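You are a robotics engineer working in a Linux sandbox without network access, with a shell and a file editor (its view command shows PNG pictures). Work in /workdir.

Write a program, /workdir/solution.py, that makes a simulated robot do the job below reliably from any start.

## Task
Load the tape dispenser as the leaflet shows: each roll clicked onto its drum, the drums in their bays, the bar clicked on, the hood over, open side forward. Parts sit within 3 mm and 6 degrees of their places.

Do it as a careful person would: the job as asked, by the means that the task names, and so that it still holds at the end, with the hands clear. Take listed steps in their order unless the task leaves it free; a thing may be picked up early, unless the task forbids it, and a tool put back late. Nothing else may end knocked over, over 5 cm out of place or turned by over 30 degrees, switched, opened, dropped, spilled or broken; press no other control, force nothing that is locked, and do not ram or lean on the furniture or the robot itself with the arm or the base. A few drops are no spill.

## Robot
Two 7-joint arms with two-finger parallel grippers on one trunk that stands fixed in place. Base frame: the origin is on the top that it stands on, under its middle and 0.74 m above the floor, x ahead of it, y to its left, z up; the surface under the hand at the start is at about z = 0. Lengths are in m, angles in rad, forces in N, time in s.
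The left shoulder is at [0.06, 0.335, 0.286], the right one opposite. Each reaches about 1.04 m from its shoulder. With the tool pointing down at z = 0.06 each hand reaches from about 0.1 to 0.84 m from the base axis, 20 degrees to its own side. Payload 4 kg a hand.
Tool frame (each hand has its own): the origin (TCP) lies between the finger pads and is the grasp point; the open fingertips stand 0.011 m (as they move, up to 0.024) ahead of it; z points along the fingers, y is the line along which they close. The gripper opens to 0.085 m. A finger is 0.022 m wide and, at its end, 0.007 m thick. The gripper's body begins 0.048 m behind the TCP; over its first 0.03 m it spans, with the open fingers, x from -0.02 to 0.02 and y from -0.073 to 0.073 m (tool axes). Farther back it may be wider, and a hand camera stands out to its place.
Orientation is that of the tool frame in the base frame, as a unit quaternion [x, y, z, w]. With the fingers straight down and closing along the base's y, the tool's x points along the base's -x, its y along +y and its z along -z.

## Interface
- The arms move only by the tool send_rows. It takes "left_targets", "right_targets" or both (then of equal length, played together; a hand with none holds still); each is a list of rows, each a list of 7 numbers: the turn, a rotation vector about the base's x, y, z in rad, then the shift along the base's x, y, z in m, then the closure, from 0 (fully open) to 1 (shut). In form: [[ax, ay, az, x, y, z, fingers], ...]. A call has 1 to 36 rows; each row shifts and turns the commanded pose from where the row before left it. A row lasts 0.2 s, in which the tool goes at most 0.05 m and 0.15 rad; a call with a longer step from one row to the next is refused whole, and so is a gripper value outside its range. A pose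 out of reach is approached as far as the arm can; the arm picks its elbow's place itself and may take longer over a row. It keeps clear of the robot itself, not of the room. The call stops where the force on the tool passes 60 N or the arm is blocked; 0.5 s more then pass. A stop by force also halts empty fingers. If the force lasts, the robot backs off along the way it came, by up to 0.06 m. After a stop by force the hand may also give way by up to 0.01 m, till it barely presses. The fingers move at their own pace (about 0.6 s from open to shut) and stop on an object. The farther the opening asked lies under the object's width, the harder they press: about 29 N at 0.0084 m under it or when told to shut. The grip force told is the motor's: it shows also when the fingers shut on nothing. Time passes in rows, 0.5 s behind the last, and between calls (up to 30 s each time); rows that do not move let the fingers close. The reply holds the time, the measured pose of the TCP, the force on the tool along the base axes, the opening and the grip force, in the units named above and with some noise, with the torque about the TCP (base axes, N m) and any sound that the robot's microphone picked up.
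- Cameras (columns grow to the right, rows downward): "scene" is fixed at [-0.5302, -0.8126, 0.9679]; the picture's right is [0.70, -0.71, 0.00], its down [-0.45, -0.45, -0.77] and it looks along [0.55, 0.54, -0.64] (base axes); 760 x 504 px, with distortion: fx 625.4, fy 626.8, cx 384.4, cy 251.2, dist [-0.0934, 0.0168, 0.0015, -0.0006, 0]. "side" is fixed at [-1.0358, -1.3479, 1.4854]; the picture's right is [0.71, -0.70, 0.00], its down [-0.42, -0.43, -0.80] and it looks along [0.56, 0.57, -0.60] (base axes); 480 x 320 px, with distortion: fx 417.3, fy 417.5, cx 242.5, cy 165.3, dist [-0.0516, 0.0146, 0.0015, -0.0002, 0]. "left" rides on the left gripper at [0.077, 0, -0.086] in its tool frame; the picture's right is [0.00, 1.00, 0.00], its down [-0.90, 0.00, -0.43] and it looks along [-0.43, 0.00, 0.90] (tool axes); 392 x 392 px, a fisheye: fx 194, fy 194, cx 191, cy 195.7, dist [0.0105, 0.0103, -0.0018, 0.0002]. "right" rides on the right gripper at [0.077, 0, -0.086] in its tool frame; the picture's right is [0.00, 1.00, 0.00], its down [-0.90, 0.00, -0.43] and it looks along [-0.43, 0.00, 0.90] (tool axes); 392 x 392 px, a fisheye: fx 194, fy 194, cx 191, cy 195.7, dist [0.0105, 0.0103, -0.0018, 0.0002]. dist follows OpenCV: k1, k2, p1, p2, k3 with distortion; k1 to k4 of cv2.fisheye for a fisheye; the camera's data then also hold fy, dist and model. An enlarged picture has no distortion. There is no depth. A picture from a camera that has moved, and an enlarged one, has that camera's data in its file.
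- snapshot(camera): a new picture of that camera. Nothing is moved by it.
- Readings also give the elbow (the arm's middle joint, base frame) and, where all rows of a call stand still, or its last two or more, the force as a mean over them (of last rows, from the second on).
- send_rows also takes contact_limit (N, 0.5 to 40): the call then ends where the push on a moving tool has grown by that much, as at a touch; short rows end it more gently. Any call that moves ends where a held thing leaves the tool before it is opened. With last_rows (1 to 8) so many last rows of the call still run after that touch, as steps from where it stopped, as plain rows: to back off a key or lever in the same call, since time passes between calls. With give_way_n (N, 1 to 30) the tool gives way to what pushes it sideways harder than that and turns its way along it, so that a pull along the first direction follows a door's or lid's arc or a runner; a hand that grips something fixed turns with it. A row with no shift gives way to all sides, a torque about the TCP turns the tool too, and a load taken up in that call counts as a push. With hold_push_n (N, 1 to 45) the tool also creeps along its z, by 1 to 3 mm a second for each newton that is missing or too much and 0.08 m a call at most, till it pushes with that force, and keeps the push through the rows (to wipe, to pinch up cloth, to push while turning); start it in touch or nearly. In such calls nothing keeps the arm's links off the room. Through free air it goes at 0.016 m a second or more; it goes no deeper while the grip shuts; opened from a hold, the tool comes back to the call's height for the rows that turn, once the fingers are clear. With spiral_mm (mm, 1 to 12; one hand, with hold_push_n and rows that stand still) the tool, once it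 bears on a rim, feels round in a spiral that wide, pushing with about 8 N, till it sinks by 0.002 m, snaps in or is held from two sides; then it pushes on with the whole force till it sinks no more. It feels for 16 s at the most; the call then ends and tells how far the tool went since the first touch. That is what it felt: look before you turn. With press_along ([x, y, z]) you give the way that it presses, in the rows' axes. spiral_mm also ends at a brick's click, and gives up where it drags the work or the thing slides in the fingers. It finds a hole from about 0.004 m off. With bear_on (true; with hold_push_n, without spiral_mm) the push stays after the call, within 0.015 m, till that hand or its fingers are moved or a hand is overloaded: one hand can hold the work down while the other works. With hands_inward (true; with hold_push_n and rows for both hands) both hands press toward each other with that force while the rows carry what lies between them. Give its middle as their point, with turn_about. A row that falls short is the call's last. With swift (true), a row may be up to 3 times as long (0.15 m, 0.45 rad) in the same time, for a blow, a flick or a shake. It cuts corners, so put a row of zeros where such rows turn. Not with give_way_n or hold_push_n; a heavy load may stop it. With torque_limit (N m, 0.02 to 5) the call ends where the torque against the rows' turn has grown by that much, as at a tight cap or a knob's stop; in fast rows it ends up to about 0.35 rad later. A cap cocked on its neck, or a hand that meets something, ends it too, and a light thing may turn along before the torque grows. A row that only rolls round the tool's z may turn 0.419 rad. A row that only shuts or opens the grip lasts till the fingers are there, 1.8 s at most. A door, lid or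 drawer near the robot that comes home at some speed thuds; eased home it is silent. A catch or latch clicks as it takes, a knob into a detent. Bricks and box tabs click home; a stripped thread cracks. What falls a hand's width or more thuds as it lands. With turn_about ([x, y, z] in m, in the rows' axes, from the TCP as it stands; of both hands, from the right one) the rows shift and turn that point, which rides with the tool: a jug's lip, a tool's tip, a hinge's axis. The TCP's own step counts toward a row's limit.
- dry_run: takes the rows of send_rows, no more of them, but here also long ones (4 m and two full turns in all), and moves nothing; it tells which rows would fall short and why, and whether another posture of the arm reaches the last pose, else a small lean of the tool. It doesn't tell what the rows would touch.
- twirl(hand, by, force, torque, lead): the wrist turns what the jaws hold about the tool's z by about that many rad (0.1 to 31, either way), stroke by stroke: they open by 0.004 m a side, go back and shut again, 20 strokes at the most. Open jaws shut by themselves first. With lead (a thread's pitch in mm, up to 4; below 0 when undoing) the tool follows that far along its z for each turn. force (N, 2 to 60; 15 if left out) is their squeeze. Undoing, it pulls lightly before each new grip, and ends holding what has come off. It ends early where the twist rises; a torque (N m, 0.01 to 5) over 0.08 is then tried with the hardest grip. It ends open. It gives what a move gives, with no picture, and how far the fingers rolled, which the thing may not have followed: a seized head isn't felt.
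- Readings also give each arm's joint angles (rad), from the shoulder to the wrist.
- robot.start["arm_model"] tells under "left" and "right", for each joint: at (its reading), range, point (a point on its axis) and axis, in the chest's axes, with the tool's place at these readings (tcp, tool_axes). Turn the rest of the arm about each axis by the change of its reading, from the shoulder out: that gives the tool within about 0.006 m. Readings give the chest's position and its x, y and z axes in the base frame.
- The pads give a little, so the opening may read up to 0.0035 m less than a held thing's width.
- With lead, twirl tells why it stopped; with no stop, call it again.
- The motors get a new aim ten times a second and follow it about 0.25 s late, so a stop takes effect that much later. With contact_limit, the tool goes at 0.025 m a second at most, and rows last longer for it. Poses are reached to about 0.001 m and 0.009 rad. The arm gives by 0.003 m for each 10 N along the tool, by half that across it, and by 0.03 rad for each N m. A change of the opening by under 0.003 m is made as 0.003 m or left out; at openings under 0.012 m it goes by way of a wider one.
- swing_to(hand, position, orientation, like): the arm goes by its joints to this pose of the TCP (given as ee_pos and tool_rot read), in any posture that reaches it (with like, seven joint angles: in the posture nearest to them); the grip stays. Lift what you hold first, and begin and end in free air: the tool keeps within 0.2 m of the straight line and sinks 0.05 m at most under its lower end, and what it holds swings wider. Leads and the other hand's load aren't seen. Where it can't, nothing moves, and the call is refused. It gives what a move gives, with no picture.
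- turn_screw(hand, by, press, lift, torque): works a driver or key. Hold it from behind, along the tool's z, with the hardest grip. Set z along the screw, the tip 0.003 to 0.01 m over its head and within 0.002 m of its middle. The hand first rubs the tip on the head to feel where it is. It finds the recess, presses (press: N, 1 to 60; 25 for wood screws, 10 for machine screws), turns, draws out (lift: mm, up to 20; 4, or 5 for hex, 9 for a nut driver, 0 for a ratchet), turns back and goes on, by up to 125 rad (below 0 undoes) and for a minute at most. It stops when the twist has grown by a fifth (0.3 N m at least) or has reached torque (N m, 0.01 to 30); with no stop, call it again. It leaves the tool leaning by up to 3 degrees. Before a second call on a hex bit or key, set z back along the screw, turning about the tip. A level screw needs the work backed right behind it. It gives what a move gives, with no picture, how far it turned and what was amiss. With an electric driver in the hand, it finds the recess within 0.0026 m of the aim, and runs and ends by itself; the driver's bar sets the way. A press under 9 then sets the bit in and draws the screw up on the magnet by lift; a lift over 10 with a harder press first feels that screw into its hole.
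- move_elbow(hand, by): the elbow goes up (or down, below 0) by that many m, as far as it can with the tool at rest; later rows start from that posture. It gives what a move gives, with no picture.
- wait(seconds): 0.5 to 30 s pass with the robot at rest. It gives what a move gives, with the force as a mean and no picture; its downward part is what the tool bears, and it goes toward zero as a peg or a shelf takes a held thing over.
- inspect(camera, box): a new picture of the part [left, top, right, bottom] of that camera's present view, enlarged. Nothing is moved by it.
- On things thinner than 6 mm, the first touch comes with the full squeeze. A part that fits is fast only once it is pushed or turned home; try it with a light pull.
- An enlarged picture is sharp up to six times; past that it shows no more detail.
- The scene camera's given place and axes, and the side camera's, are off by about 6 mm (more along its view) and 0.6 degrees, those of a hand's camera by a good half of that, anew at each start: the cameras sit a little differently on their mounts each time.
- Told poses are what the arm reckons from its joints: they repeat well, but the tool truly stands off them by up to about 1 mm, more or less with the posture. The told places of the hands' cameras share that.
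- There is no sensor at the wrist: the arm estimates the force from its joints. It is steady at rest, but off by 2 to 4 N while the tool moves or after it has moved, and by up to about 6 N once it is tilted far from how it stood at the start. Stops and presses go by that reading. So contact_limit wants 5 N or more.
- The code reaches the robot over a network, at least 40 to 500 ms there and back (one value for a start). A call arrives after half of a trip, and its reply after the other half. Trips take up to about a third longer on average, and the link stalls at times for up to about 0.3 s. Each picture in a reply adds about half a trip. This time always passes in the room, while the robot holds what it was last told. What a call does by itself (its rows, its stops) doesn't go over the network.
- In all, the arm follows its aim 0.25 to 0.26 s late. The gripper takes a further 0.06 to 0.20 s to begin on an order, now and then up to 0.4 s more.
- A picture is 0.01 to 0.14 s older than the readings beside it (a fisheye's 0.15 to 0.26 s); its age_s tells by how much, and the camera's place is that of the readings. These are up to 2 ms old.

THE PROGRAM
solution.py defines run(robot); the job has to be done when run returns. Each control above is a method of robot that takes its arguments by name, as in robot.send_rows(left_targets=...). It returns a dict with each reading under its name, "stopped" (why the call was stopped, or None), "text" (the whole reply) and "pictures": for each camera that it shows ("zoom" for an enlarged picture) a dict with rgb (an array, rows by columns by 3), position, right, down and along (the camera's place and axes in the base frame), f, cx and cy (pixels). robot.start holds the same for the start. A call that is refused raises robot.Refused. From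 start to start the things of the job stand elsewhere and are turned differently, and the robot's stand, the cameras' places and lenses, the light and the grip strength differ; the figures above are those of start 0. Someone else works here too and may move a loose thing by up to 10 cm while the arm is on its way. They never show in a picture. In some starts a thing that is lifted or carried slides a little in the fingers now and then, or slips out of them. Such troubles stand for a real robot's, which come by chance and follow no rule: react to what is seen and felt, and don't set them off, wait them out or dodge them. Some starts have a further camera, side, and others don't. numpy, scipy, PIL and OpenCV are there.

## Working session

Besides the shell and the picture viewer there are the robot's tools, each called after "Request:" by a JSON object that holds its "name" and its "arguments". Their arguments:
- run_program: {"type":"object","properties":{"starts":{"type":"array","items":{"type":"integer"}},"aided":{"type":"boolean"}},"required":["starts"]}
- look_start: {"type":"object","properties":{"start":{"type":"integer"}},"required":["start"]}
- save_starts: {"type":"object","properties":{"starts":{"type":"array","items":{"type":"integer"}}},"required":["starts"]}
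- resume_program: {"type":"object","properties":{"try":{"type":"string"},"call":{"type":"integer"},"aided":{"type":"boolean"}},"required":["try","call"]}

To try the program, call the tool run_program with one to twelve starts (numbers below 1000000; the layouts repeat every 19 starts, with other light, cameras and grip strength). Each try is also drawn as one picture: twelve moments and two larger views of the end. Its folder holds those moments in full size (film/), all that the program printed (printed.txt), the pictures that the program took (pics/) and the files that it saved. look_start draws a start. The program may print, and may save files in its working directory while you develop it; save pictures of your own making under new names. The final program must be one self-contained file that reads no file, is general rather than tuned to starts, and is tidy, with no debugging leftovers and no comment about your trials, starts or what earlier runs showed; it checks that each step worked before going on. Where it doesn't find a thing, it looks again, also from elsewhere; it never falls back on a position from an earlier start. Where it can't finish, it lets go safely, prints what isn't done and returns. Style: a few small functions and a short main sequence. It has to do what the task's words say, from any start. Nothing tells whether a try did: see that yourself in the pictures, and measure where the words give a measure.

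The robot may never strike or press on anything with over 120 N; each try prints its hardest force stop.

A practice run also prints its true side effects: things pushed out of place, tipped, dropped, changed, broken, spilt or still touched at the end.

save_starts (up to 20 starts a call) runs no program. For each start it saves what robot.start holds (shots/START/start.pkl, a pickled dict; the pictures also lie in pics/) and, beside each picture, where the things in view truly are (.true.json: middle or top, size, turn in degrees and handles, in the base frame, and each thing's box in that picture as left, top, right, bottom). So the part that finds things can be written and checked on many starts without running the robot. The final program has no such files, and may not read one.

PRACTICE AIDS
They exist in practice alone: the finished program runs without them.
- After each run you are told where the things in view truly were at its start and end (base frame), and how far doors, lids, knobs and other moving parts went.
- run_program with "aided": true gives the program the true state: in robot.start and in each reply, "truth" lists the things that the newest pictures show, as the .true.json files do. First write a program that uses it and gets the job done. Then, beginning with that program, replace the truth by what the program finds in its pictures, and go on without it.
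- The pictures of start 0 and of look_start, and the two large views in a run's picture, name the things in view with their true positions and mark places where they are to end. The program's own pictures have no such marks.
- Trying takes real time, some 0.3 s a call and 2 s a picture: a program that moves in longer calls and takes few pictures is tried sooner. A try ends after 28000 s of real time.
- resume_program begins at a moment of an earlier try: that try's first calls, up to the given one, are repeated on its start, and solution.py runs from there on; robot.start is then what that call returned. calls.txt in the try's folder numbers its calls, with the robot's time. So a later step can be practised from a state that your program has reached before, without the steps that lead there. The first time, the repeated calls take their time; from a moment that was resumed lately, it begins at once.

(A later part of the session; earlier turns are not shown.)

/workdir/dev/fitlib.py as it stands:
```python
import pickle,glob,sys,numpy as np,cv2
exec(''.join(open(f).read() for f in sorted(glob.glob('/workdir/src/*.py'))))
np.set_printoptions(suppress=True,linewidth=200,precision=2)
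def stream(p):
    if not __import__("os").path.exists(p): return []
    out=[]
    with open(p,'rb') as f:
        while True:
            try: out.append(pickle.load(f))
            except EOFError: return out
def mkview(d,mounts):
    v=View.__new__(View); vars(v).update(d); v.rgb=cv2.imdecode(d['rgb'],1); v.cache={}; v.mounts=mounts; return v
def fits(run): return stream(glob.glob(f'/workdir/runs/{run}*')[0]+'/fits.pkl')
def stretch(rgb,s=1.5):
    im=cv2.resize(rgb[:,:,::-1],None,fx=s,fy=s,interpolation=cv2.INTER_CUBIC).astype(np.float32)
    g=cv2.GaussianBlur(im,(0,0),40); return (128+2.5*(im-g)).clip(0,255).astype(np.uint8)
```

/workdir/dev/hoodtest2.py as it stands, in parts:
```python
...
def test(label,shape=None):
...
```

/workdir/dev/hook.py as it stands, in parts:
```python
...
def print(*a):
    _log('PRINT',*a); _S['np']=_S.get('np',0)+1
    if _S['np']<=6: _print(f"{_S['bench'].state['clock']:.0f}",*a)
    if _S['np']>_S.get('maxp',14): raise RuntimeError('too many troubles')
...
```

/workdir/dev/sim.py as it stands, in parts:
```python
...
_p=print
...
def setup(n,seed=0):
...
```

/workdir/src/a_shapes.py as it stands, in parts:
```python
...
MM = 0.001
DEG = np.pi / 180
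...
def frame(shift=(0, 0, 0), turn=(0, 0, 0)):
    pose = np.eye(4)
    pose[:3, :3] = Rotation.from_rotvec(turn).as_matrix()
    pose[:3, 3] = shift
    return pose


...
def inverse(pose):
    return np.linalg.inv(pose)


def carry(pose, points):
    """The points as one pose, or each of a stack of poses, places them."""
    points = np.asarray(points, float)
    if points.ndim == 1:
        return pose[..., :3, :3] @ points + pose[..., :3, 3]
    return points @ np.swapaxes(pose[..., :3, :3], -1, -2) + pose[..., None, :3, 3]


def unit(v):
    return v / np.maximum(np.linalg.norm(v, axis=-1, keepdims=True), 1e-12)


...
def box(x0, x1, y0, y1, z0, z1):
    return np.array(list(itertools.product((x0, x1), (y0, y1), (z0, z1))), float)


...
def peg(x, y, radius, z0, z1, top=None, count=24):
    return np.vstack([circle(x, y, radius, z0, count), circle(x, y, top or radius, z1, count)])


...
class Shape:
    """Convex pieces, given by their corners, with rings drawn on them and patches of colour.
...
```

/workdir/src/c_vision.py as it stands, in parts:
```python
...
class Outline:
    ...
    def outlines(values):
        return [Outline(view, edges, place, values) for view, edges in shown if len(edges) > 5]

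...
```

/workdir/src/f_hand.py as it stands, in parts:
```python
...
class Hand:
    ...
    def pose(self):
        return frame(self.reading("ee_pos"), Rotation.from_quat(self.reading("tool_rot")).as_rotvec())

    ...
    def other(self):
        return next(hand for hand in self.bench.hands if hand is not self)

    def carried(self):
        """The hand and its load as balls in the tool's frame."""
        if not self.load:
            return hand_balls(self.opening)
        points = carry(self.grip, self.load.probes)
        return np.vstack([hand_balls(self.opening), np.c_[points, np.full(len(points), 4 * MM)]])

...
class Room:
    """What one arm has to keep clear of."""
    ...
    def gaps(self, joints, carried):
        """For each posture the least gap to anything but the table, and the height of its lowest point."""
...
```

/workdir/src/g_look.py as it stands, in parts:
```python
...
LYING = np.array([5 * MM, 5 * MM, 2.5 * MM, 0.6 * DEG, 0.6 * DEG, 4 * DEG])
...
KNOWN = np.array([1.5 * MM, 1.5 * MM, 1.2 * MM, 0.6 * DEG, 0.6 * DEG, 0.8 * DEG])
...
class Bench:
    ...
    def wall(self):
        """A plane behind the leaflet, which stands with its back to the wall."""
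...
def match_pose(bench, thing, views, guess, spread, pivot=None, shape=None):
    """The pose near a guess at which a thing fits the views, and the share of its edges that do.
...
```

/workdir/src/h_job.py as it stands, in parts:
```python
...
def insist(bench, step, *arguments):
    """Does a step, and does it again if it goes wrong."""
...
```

```bash
cd /workdir; cat > /tmp/t.py <<'E'
__name__='x'
exec(open('/workdir/dev/hoodtest2.py').read())
def lines(segs,step=3):
    out=[]
    for a,c in segs:
        a,c=np.array(a,float)*MM,np.array(c,float)*MM; n=max(1,round(np.linalg.norm(c-a)/(step*MM)))
        out+=[(a+(c-a)*(i+.5)/n,unit(c-a),Z,Z) for i in range(n)]
    return np.array(out)
knob=[peg(0, 0, 11.5, 112, 115), peg(0, 0, 9.5, 115, 135)]
def mk(segs,clear=()):
    s=Shape(knob,{"black":[(0,0,132)]},clear=clear); s.creases=np.concatenate([s.creases,lines(segs)]); return s
top=[((x,-55,112),(x,55,112)) for x in(-92,-89,89,92)]+[((-92,y,112),(92,y,112)) for y in(-55,55)]
low=[((-89,-52,75),(89,-52,75)),((-89,52,0),(89,52,0))]
feet=[((x,-55,0),(x,55,0)) for x in(-89,89)]
vert=[((x,y,0),(x,y,112)) for x in(-90,90) for y in(-55,55)]
skirt, back = box(-89, 89, -55, -52, 75, 112), box(-89, 89, 52, 55, 0, 112)
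test('top',mk(top))
test('top+low',mk(top+low))
test('top+low+vert',mk(top+low+vert))
test('top+walls',mk(top,[skirt,back]))
test('strips+walls',mk(top[:4]*2,[skirt,skirt,back,box(-89, 89, -55, 55, 109, 112)]))
test('strips+hull',mk(top[:4]+low,[box(-92, 92, -55, 55, 0, 112)]))
E
OMP_NUM_THREADS=1 python3 /tmp/t.py
```

```text
top table 52 share/lead/xy/z/tilt [0.61 0.69 0.81 0.88 0.9 ] [-0.16 -0.01  0.    0.03  0.13] [0.04 0.49 1.17 1.87 3.04] [-3.26 -2.59 -1.58 -0.07  0.47] [0.05 0.2  0.59 1.05 1.94]
top held 34 share/lead/xy/z/tilt [0.59 0.63 0.81 0.85 0.86] [0.59 0.63 0.81 0.85 0.86] [0.32 0.62 1.13 1.81 2.39] [-1.69 -1.54 -0.07  0.62  1.46] [0.06 0.33 0.8  1.05 1.78]
top+low table 52 share/lead/xy/z/tilt [0.55 0.65 0.73 0.81 0.86] [-0.23  0.05  0.13  0.19  0.24] [0.17 0.5  1.07 1.84 5.77] [-3.25 -2.54 -1.34 -0.28  0.19] [0.06 0.21 0.52 0.9  7.21]
top+low held 34 share/lead/xy/z/tilt [0.42 0.53 0.65 0.76 0.82] [0.42 0.53 0.65 0.76 0.82] [0.59 0.8  1.47 2.53 2.94] [-1.63 -1.25 -0.17  0.79  1.46] [0.13 0.44 1.46 2.86 3.25]
top+low+vert table 52 share/lead/xy/z/tilt [0.47 0.62 0.68 0.76 0.79] [-0.14  0.02  0.08  0.14  0.19] [0.18 0.53 1.15 2.14 3.25] [-3.6  -2.59 -1.56  0.06  0.79] [0.06 0.26 0.64 1.39 6.07]
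top+low+vert held 34 share/lead/xy/z/tilt [0.35 0.53 0.71 0.77 0.82] [0.35 0.53 0.71 0.77 0.82] [0.48 0.54 1.22 1.99 2.43] [-1.68 -1.49  0.11  0.69  1.45] [0.41 0.54 0.81 2.   2.59]
top+walls table 52 share/lead/xy/z/tilt [0.5  0.58 0.69 0.77 0.8 ] [-0.15  0.01  0.08  0.15  0.2 ] [0.04 0.45 1.18 1.94 5.77] [-3.33 -2.78 -1.68 -0.15  0.33] [0.1  0.3  0.77 1.73 7.1 ]
top+walls held 34 share/lead/xy/z/tilt [0.5  0.56 0.74 0.8  0.85] [0.5  0.56 0.74 0.8  0.85] [0.26 0.64 1.29 1.76 2.4 ] [-1.74 -1.55 -0.1   0.56  1.64] [0.33 0.41 0.72 1.47 2.2 ]
strips+walls table 52 share/lead/xy/z/tilt [0.5  0.61 0.73 0.8  0.84] [-0.22  0.01  0.09  0.14  0.18] [0.09 0.39 1.17 1.93 5.79] [-3.35 -2.75 -1.72 -0.34  0.23] [0.05 0.22 0.57 1.21 7.48]
strips+walls held 34 share/lead/xy/z/tilt [0.53 0.58 0.79 0.83 0.87] [0.53 0.58 0.79 0.83 0.87] [0.51 0.72 1.23 1.73 2.38] [-2.24 -1.55  0.    0.64  1.64] [0.07 0.41 0.75 1.08 1.48]
strips+hull table 52 share/lead/xy/z/tilt [0.48 0.63 0.73 0.81 0.87] [-0.13  0.03  0.09  0.16  0.23] [0.19 0.57 1.12 1.99 3.07] [-3.25 -2.78 -1.74 -0.36  0.22] [0.08 0.22 0.52 1.03 1.75]
strips+hull held 34 share/lead/xy/z/tilt [0.47 0.51 0.67 0.77 0.81] [0.47 0.51 0.67 0.77 0.81] [0.14 0.75 1.47 2.61 3.55] [-2.31 -1.76 -0.49  0.62  4.54] [0.39 0.57 1.65 3.   7.81]
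```

```bash
cd /workdir; cat > /tmp/t2.py <<'E'
exec(open('/tmp/t.py').read().split("test('top',")[0])
h.shape=mk(top)
def only(segs,clear=()):
    s=mk(segs,clear); s.creases=lines(segs); s.outlines=s.outlines[:0]; return s
M={'low':only(low),'skirt':only(low[:1]),'back':only(low[1:]),'mid':only([((-85,-53.5,75),(85,-53.5,75)),((-85,53.5,0),(85,53.5,0))]),
   'outer':only([((-85,-55,75),(85,-55,75)),((-85,55,0),(85,55,0))])}
R={k:[] for k in M}; rng=np.random.default_rng(1); E=[]
for x in data:
    t=x['truth']
    if x['pivot'] is not None or t['centre'][2]>.07: continue
    for n,p in x['things'].items(): b.things[n].pose=p
    v=mkview(x['view'],x['mounts']); true=frame(np.array(t['centre'])-.068*Z,Z*t['yaw']*DEG)
    p,s=match_pose(b,h,[v],true@frame(rng.normal(size=3)*(.002,.002,.001),Z*rng.normal()*.02),LYING)
    for k,m in M.items():
        R[k].append([match_pose(b,h,[v],p@tw,KNOWN/2,shape=m)[1] for tw in(np.eye(4),h.twin)])
    E.append((x['run'],x['n'],carry(inverse(p),v.pose[:3,3])))
for k in R:
    r=np.array(R[k]); print(k,np.percentile(r[:,0],[0,10,50,90]),np.percentile(r[:,1],[10,50,90,100]),np.percentile(r[:,0]-r[:,1],[0,5,10,25,50,90]))
for i in np.argsort(np.diff(R['low']).ravel())[::-1][:8]: print(E[i],*[np.round(R[k][i],2) for k in R])
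E
OMP_NUM_THREADS=1 python3 /tmp/t2.py
```

```text
low [0.   0.3  0.51 0.77] [0.   0.02 0.14 0.36] [-0.03  0.15  0.21  0.34  0.44  0.72]
skirt [0.03 0.36 0.71 0.92] [0.   0.   0.2  0.68] [0.02 0.08 0.2  0.49 0.68 0.9 ]
back [0.   0.03 0.29 0.9 ] [0.   0.   0.05 0.29] [-0.03  0.01  0.02  0.08  0.24  0.87]
mid [0.03 0.12 0.48 0.7 ] [0.   0.01 0.12 0.44] [-0.25  0.04  0.08  0.23  0.44  0.69]
outer [0.03 0.08 0.25 0.72] [0.   0.01 0.19 0.44] [-0.14 -0.07  0.01  0.09  0.22  0.7 ]
('/022_start4', 284, array([-0.16, -0.08,  0.27])) [0.   0.03] [0.03 0.02] [0.   0.03] [0.2  0.01] [0.26 0.03]
('023_start11', 134, array([ 0.08, -0.  ,  0.36])) [0.12 0.01] [0.14 0.  ] [0.08 0.02] [0.03 0.01] [0.05 0.  ]
('/022_start3', 25, array([-0.1 , -0.03,  0.32])) [0.14 0.  ] [0.25 0.  ] [0.03 0.  ] [0.1 0. ] [0.47 0.  ]
('023_start11', 25, array([ 0.04, -0.09,  0.32])) [0.16 0.  ] [0.22 0.  ] [0.11 0.  ] [0.22 0.  ] [0.22 0.  ]
('/022_start2', 44, array([-0.17,  0.06,  0.27])) [0.52 0.36] [0.85 0.68] [0.2  0.05] [0.52 0.39] [0.1  0.18]
('/022_start4', 294, array([ 0.02, -0.1 ,  0.32])) [0.38 0.13] [0.64 0.24] [0.02 0.02] [0.4  0.03] [0.34 0.02]
('023_start11', 137, array([ 0.08, -0.  ,  0.27])) [0.28 0.  ] [0.62 0.  ] [0.02 0.  ] [0.13 0.  ] [0.03 0.01]
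('/022_start2', 196, array([0.08, 0.  , 0.27])) [0.31 0.03] [0.37 0.  ] [0.29 0.05] [0.08 0.04] [0.17 0.03]
```

```bash
cd /workdir; for s in 7 9 10 11 12; do awk '/put hood/{p=1} p' runs/023_start$s/log.txt | grep -E 'fit#.* dispenser' | cut -c1-120 | head -7; echo; done; awk '$1>255 && $1<330' runs/023_start11/log.txt | grep -v fit# | cut -c1-170;  awk '$1>425 && $1<545' runs/023_start12/log.txt | grep -E 'travel|follow|PRINT|hand_over|pick|REFUS' | cut -c1-170
```

```text
  769.4   fit#148 dispenser r1 share 0.52 d [-1.29  1.84 -0.57] 0.6deg err [-1.15  0.91 -0.65] tilt 0.2/0 yaw 176.1/176.
  769.4   fit#149 dispenser r1 share 0.53 d [-1.33  1.88 -0.78] 0.6deg err [-1.19  0.95 -0.86] tilt 0.2/0 yaw 176.1/176.
  776.7   fit#152 dispenser r1 share 0.61 d [-0.15  0.49 -0.01] 0.2deg err [-1.3   1.4  -0.66] tilt 0.4/0 yaw 176.1/176.
  776.7   fit#153 dispenser r1 share 0.61 d [-0.16  0.5  -0.02] 0.1deg err [-1.31  1.4  -0.67] tilt 0.4/0 yaw 176.1/176.
  785.6   fit#156 dispenser r1 share 0.50 d [-0.35 -0.02  0.12] 0.2deg err [-1.65  1.38 -0.54] tilt 0.2/0 yaw 176.1/176.
  785.6   fit#157 dispenser r1 share 0.50 d [-0.36 -0.02  0.14] 0.2deg err [-1.66  1.38 -0.52] tilt 0.2/0 yaw 176.1/176.

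  994.2   fit#161 dispenser l1 share 0.48 d [-1.56 -0.1  -0.34] 0.1deg err [-0.17 -0.52 -0.66] tilt 0.3/0 yaw 178.8/179.
  994.2   fit#162 dispenser l1 share 0.49 d [-1.62 -0.06 -0.48] 0.1deg err [-0.23 -0.48 -0.8 ] tilt 0.2/0 yaw 178.8/179.
 1000.0   fit#164 dispenser l1 share 0.52 d [-0.28 -0.02 -0.46] 0.1deg err [-0.45 -0.54 -1.12] tilt 0.3/0 yaw 178.8/179.
 1000.0   fit#165 dispenser l1 share 0.51 d [-0.31  0.02 -0.62] 0.1deg err [-0.49 -0.5  -1.28] tilt 0.3/0 yaw 178.9/179.
 1008.7   fit#168 dispenser l1 share 0.43 d [-0.    0.43  0.1 ] 0.1deg err [-0.45 -0.11 -1.02] tilt 0.3/0 yaw 178.8/179.
 1008.7   fit#169 dispenser l1 share 0.42 d [-0.    0.43  0.1 ] 0.1deg err [-0.45 -0.1  -1.02] tilt 0.4/0 yaw 178.8/179.

  763.7   fit#133 dispenser l1 share 0.52 d [ 0.34 -0.75  0.01] 0.3deg err [ 0.63 -1.29  1.02] tilt 0.1/0 yaw -52.3/-53.
  763.7   fit#134 dispenser l1 share 0.52 d [ 0.32 -0.8  -0.07] 0.3deg err [ 0.61 -1.34  0.94] tilt 0.1/0 yaw -52.3/-53.
  771.2   fit#137 dispenser l1 share 0.50 d [0.03 0.11 0.01] 0.1deg err [ 0.66 -1.18  1.03] tilt 0.1/0 yaw -52.3/-53.0 0
  771.2   fit#138 dispenser l1 share 0.50 d [0.03 0.12 0.02] 0.1deg err [ 0.66 -1.17  1.04] tilt 0.1/0 yaw -52.3/-53.0 0
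  780.3   fit#141 dispenser l1 share 0.55 d [-0.28 -0.01 -0.3 ] 0.2deg err [ 0.38 -1.19  0.73] tilt 0.1/0 yaw -52.4/-53.
  780.3   fit#142 dispenser l1 share 0.55 d [-0.34 -0.03 -0.44] 0.2deg err [ 0.32 -1.21  0.6 ] tilt 0.2/0 yaw -52.4/-53.

  944.7   fit#175 dispenser l1 share 0.45 d [0.9  0.07 1.2 ] 0.6deg err [ 1.36 -0.23  0.14] tilt 0.5/0 yaw -87.9/-88.0 0
  944.7   fit#176 dispenser l1 share 0.44 d [ 1.05 -0.12  1.91] 0.7deg err [ 1.51 -0.42  0.85] tilt 0.6/0 yaw -87.8/-88.
  951.7   fit#179 dispenser l1 share 0.49 d [-0.32  0.69 -0.25] 0.4deg err [ 1.03  0.46 -0.12] tilt 0.2/0 yaw -87.8/-88.
  951.7   fit#180 dispenser l1 share 0.49 d [-0.35  0.69 -0.33] 0.4deg err [ 1.01  0.47 -0.2 ] tilt 0.2/0 yaw -87.8/-88.
  961.1   fit#183 dispenser l1 share 0.53 d [-0.16  0.03  0.17] 0.2deg err [0.87 0.49 0.05] tilt 0.2/0 yaw -87.9/-88.0 0
  961.1   fit#184 dispenser l1 share 0.53 d [-0.14  0.04  0.21] 0.2deg err [0.89 0.49 0.1 ] tilt 0.2/0 yaw -87.9/-88.0 0

 1009.7   fit#146 dispenser r1 share 0.53 d [-0.58 -0.19 -0.56] 0.7deg err [-0.4  -0.89 -0.85] tilt 0.1/0 yaw 173.0/173.
 1009.7   fit#147 dispenser r1 share 0.53 d [-0.6  -0.17 -0.67] 0.7deg err [-0.41 -0.87 -0.96] tilt 0.1/0 yaw 173.0/173.
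 1018.4   fit#149 dispenser r1 share 0.52 d [ 0.22  0.08 -0.04] 0.2deg err [-0.17 -0.81 -0.89] tilt 0.1/0 yaw 173.0/173.
 1018.4   fit#150 dispenser r1 share 0.52 d [ 0.23  0.08 -0.05] 0.2deg err [-0.17 -0.81 -0.89] tilt 0.1/0 yaw 173.0/173.
 1027.9   fit#153 dispenser r1 share 0.42 d [-0.05  0.16  0.14] 0.2deg err [-0.23 -0.65 -0.75] tilt 0.3/0 yaw 173.1/173.
 1027.9   fit#154 dispenser r1 share 0.44 d [0.03 0.08 0.31] 0.1deg err [-0.14 -0.74 -0.57] tilt 0.1/0 yaw 173.0/173.0 0

  257.4 hand_over left
  257.4 travel left [ 0.95  0.59 -0.    1.27 -0.08  1.12  0.48] [ 0.38 -0.16  0.24] 10deg
  272.8 locate_load 9.9 37.1
  283.3   hold off [-0.3  -0.03  0.4 ] [-0.51  0.87 -0.08  1.92 -0.89  1.59  1.25]
  284.3   width right 25.5/0.1 -> 10.4/36.7
  285.3   width left 9.9/36.5 -> 29.6/0.0
  287.2 put loaded yellow drum right
  287.2 travel right [1.44 1.13 0.   0.29 0.43 1.64 1.79] [0.28 0.36 0.23] 25deg
  294.6  -> follow NO WAY
  294.6 PRINT no free way for the right arm; trying again
  294.6 put loaded yellow drum right
  294.6 travel right [1.44 1.13 0.   0.29 0.43 1.64 1.79] [0.28 0.36 0.23] 25deg
  295.8  -> follow NO WAY
  295.8 PRINT no free way for the right arm; trying again
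  295.8 put loaded yellow drum right
  295.8 travel right [1.44 1.13 0.   0.29 0.43 1.64 1.79] [0.28 0.36 0.23] 25deg
  297.0  -> follow NO WAY
  297.0 PRINT no free way for the right arm; trying again
  297.0 hand_over right
  297.0 travel right [ 0.27  0.3  -0.    1.63 -0.85  1.01  1.52] [ 0.5  -0.    0.36] 45deg
  303.6 locate_load 10.4 36.4
  314.6   hold off [ 0.84  0.12 -0.47] [ 0.11  0.46 -0.07  1.28 -0.62  1.44  1.7 ]
  315.6   width left 26.4/0.1 -> 9.9/37.1
  316.6   width right 9.9/36.6 -> 29.9/0.1
  318.4 put loaded yellow drum left
  318.4 travel left [-0.11  0.03  0.    2.09  0.01  1.12  0.07] [0.31 0.36 0.23] 5deg
  326.0 locate_load 10.4 36.7
  329.1 sink off [ 0.71  0.2  83.8 ] [ 0.07 -0.37 -0.03]
  432.9 pick 24 mm roll
  435.6 travel left [ 2.25  0.28 -0.    2.29  0.35  1.04  0.38] [0.03 0.15 0.16] 30deg
  439.4  -> follow NO WAY
  439.4 PRINT no free way for the left arm; trying again
  456.4 pick 24 mm roll
  456.4 travel left [ 2.25  0.28 -0.    2.28  0.06  1.1   0.07] [-0.01  0.22  0.16] 30deg
  529.7 travel left [-0.26  0.57 -0.    1.73  0.27  1.31  0.43] [0.36 0.49 0.16] 30deg
  529.7  -> follow NO WAY
  529.7 PRINT no free way for the left arm; trying again
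```

```bash
cd /workdir; awk '$1>505 && $1<540' runs/023_start12/log.txt | grep -v fit# | cut -c1-170; cat > /tmp/t3.py <<'E'
import sys; sys.argv=['x']
__name__='x'
exec(open('/workdir/dev/sim.py').read())
_r=Room.route
def r2(self,goal):
    out=_r(self,goal)
    if out is None:
        h=self.hand; c=h.carried(); _p('NOWAY',h.side,h.joints,goal,'other',h.other.joints,self.gaps(np.array([h.joints,goal]),c),Room(h,other_arm=False).gaps(np.array([h.joints,goal]),c))
    return out
Room.route=r2
LOG=[]; b=setup(11)
try: insist(b,fill_bay,'yellow')
except Exception as e: _p(e)
_p(LOG); _p(b.hands[0].chain.limits, b.wall())
E
OMP_NUM_THREADS=1 python3 /tmp/t3.py
```

```text
  506.0   width left 9.7/3.7 -> 14.1/0.1
  509.0   width left 9.7/3.5 -> 14.1/0.0
  511.8   width left 9.7/4.0 -> 14.5/0.1
  517.8   width left 9.7/3.4 -> 14.5/0.0
  520.8   width left 9.7/3.2 -> 14.5/0.1
  529.7 put 24 mm roll left
  529.7 travel left [-0.26  0.57 -0.    1.73  0.27  1.31  0.43] [0.36 0.49 0.16] 30deg
  529.7  -> follow NO WAY
  529.7 PRINT no free way for the left arm; trying again
NOWAY right [-0.08  0.81 -0.    2.08 -1.28  1.46  1.32] [1.44 1.11 0.   0.34 0.43 1.61 1.77] other [-1.2  -0.35  0.    1.65  0.    1.84 -2.41] (array([ 0.06, -0.01]), array([0.16, 0.13])) (array([0.06, 0.03]), array([0.16, 0.13]))
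NOWAY right [-0.08  0.81 -0.    2.08 -1.28  1.46  1.32] [1.44 1.11 0.   0.34 0.43 1.61 1.77] other [-1.2  -0.35  0.    1.65  0.    1.84 -2.41] (array([ 0.06, -0.01]), array([0.16, 0.13])) (array([0.06, 0.03]), array([0.16, 0.13]))
NOWAY right [-0.08  0.81 -0.    2.08 -1.28  1.46  1.32] [1.44 1.11 0.   0.34 0.43 1.61 1.77] other [-1.2  -0.35  0.    1.65  0.    1.84 -2.41] (array([ 0.06, -0.01]), array([0.16, 0.13])) (array([0.06, 0.03]), array([0.16, 0.13]))
['| 12', 'L0', 'v0', 'pl0', '| +yellow', 'L0', '>', 'R80', '!!no free way for the right arm', '!!no free way for the right arm', '!!no free way for the right arm', '>', 'L35', 'v5']
[[-3.05  3.05]
 [-2.2   2.2 ]
 [-3.05  3.05]
 [ 0.03  2.53]
 [-3.05  3.05]
 [-2.04  2.04]
 [-3.05  3.05]] [-0.99  0.12 -0.    0.64]
```

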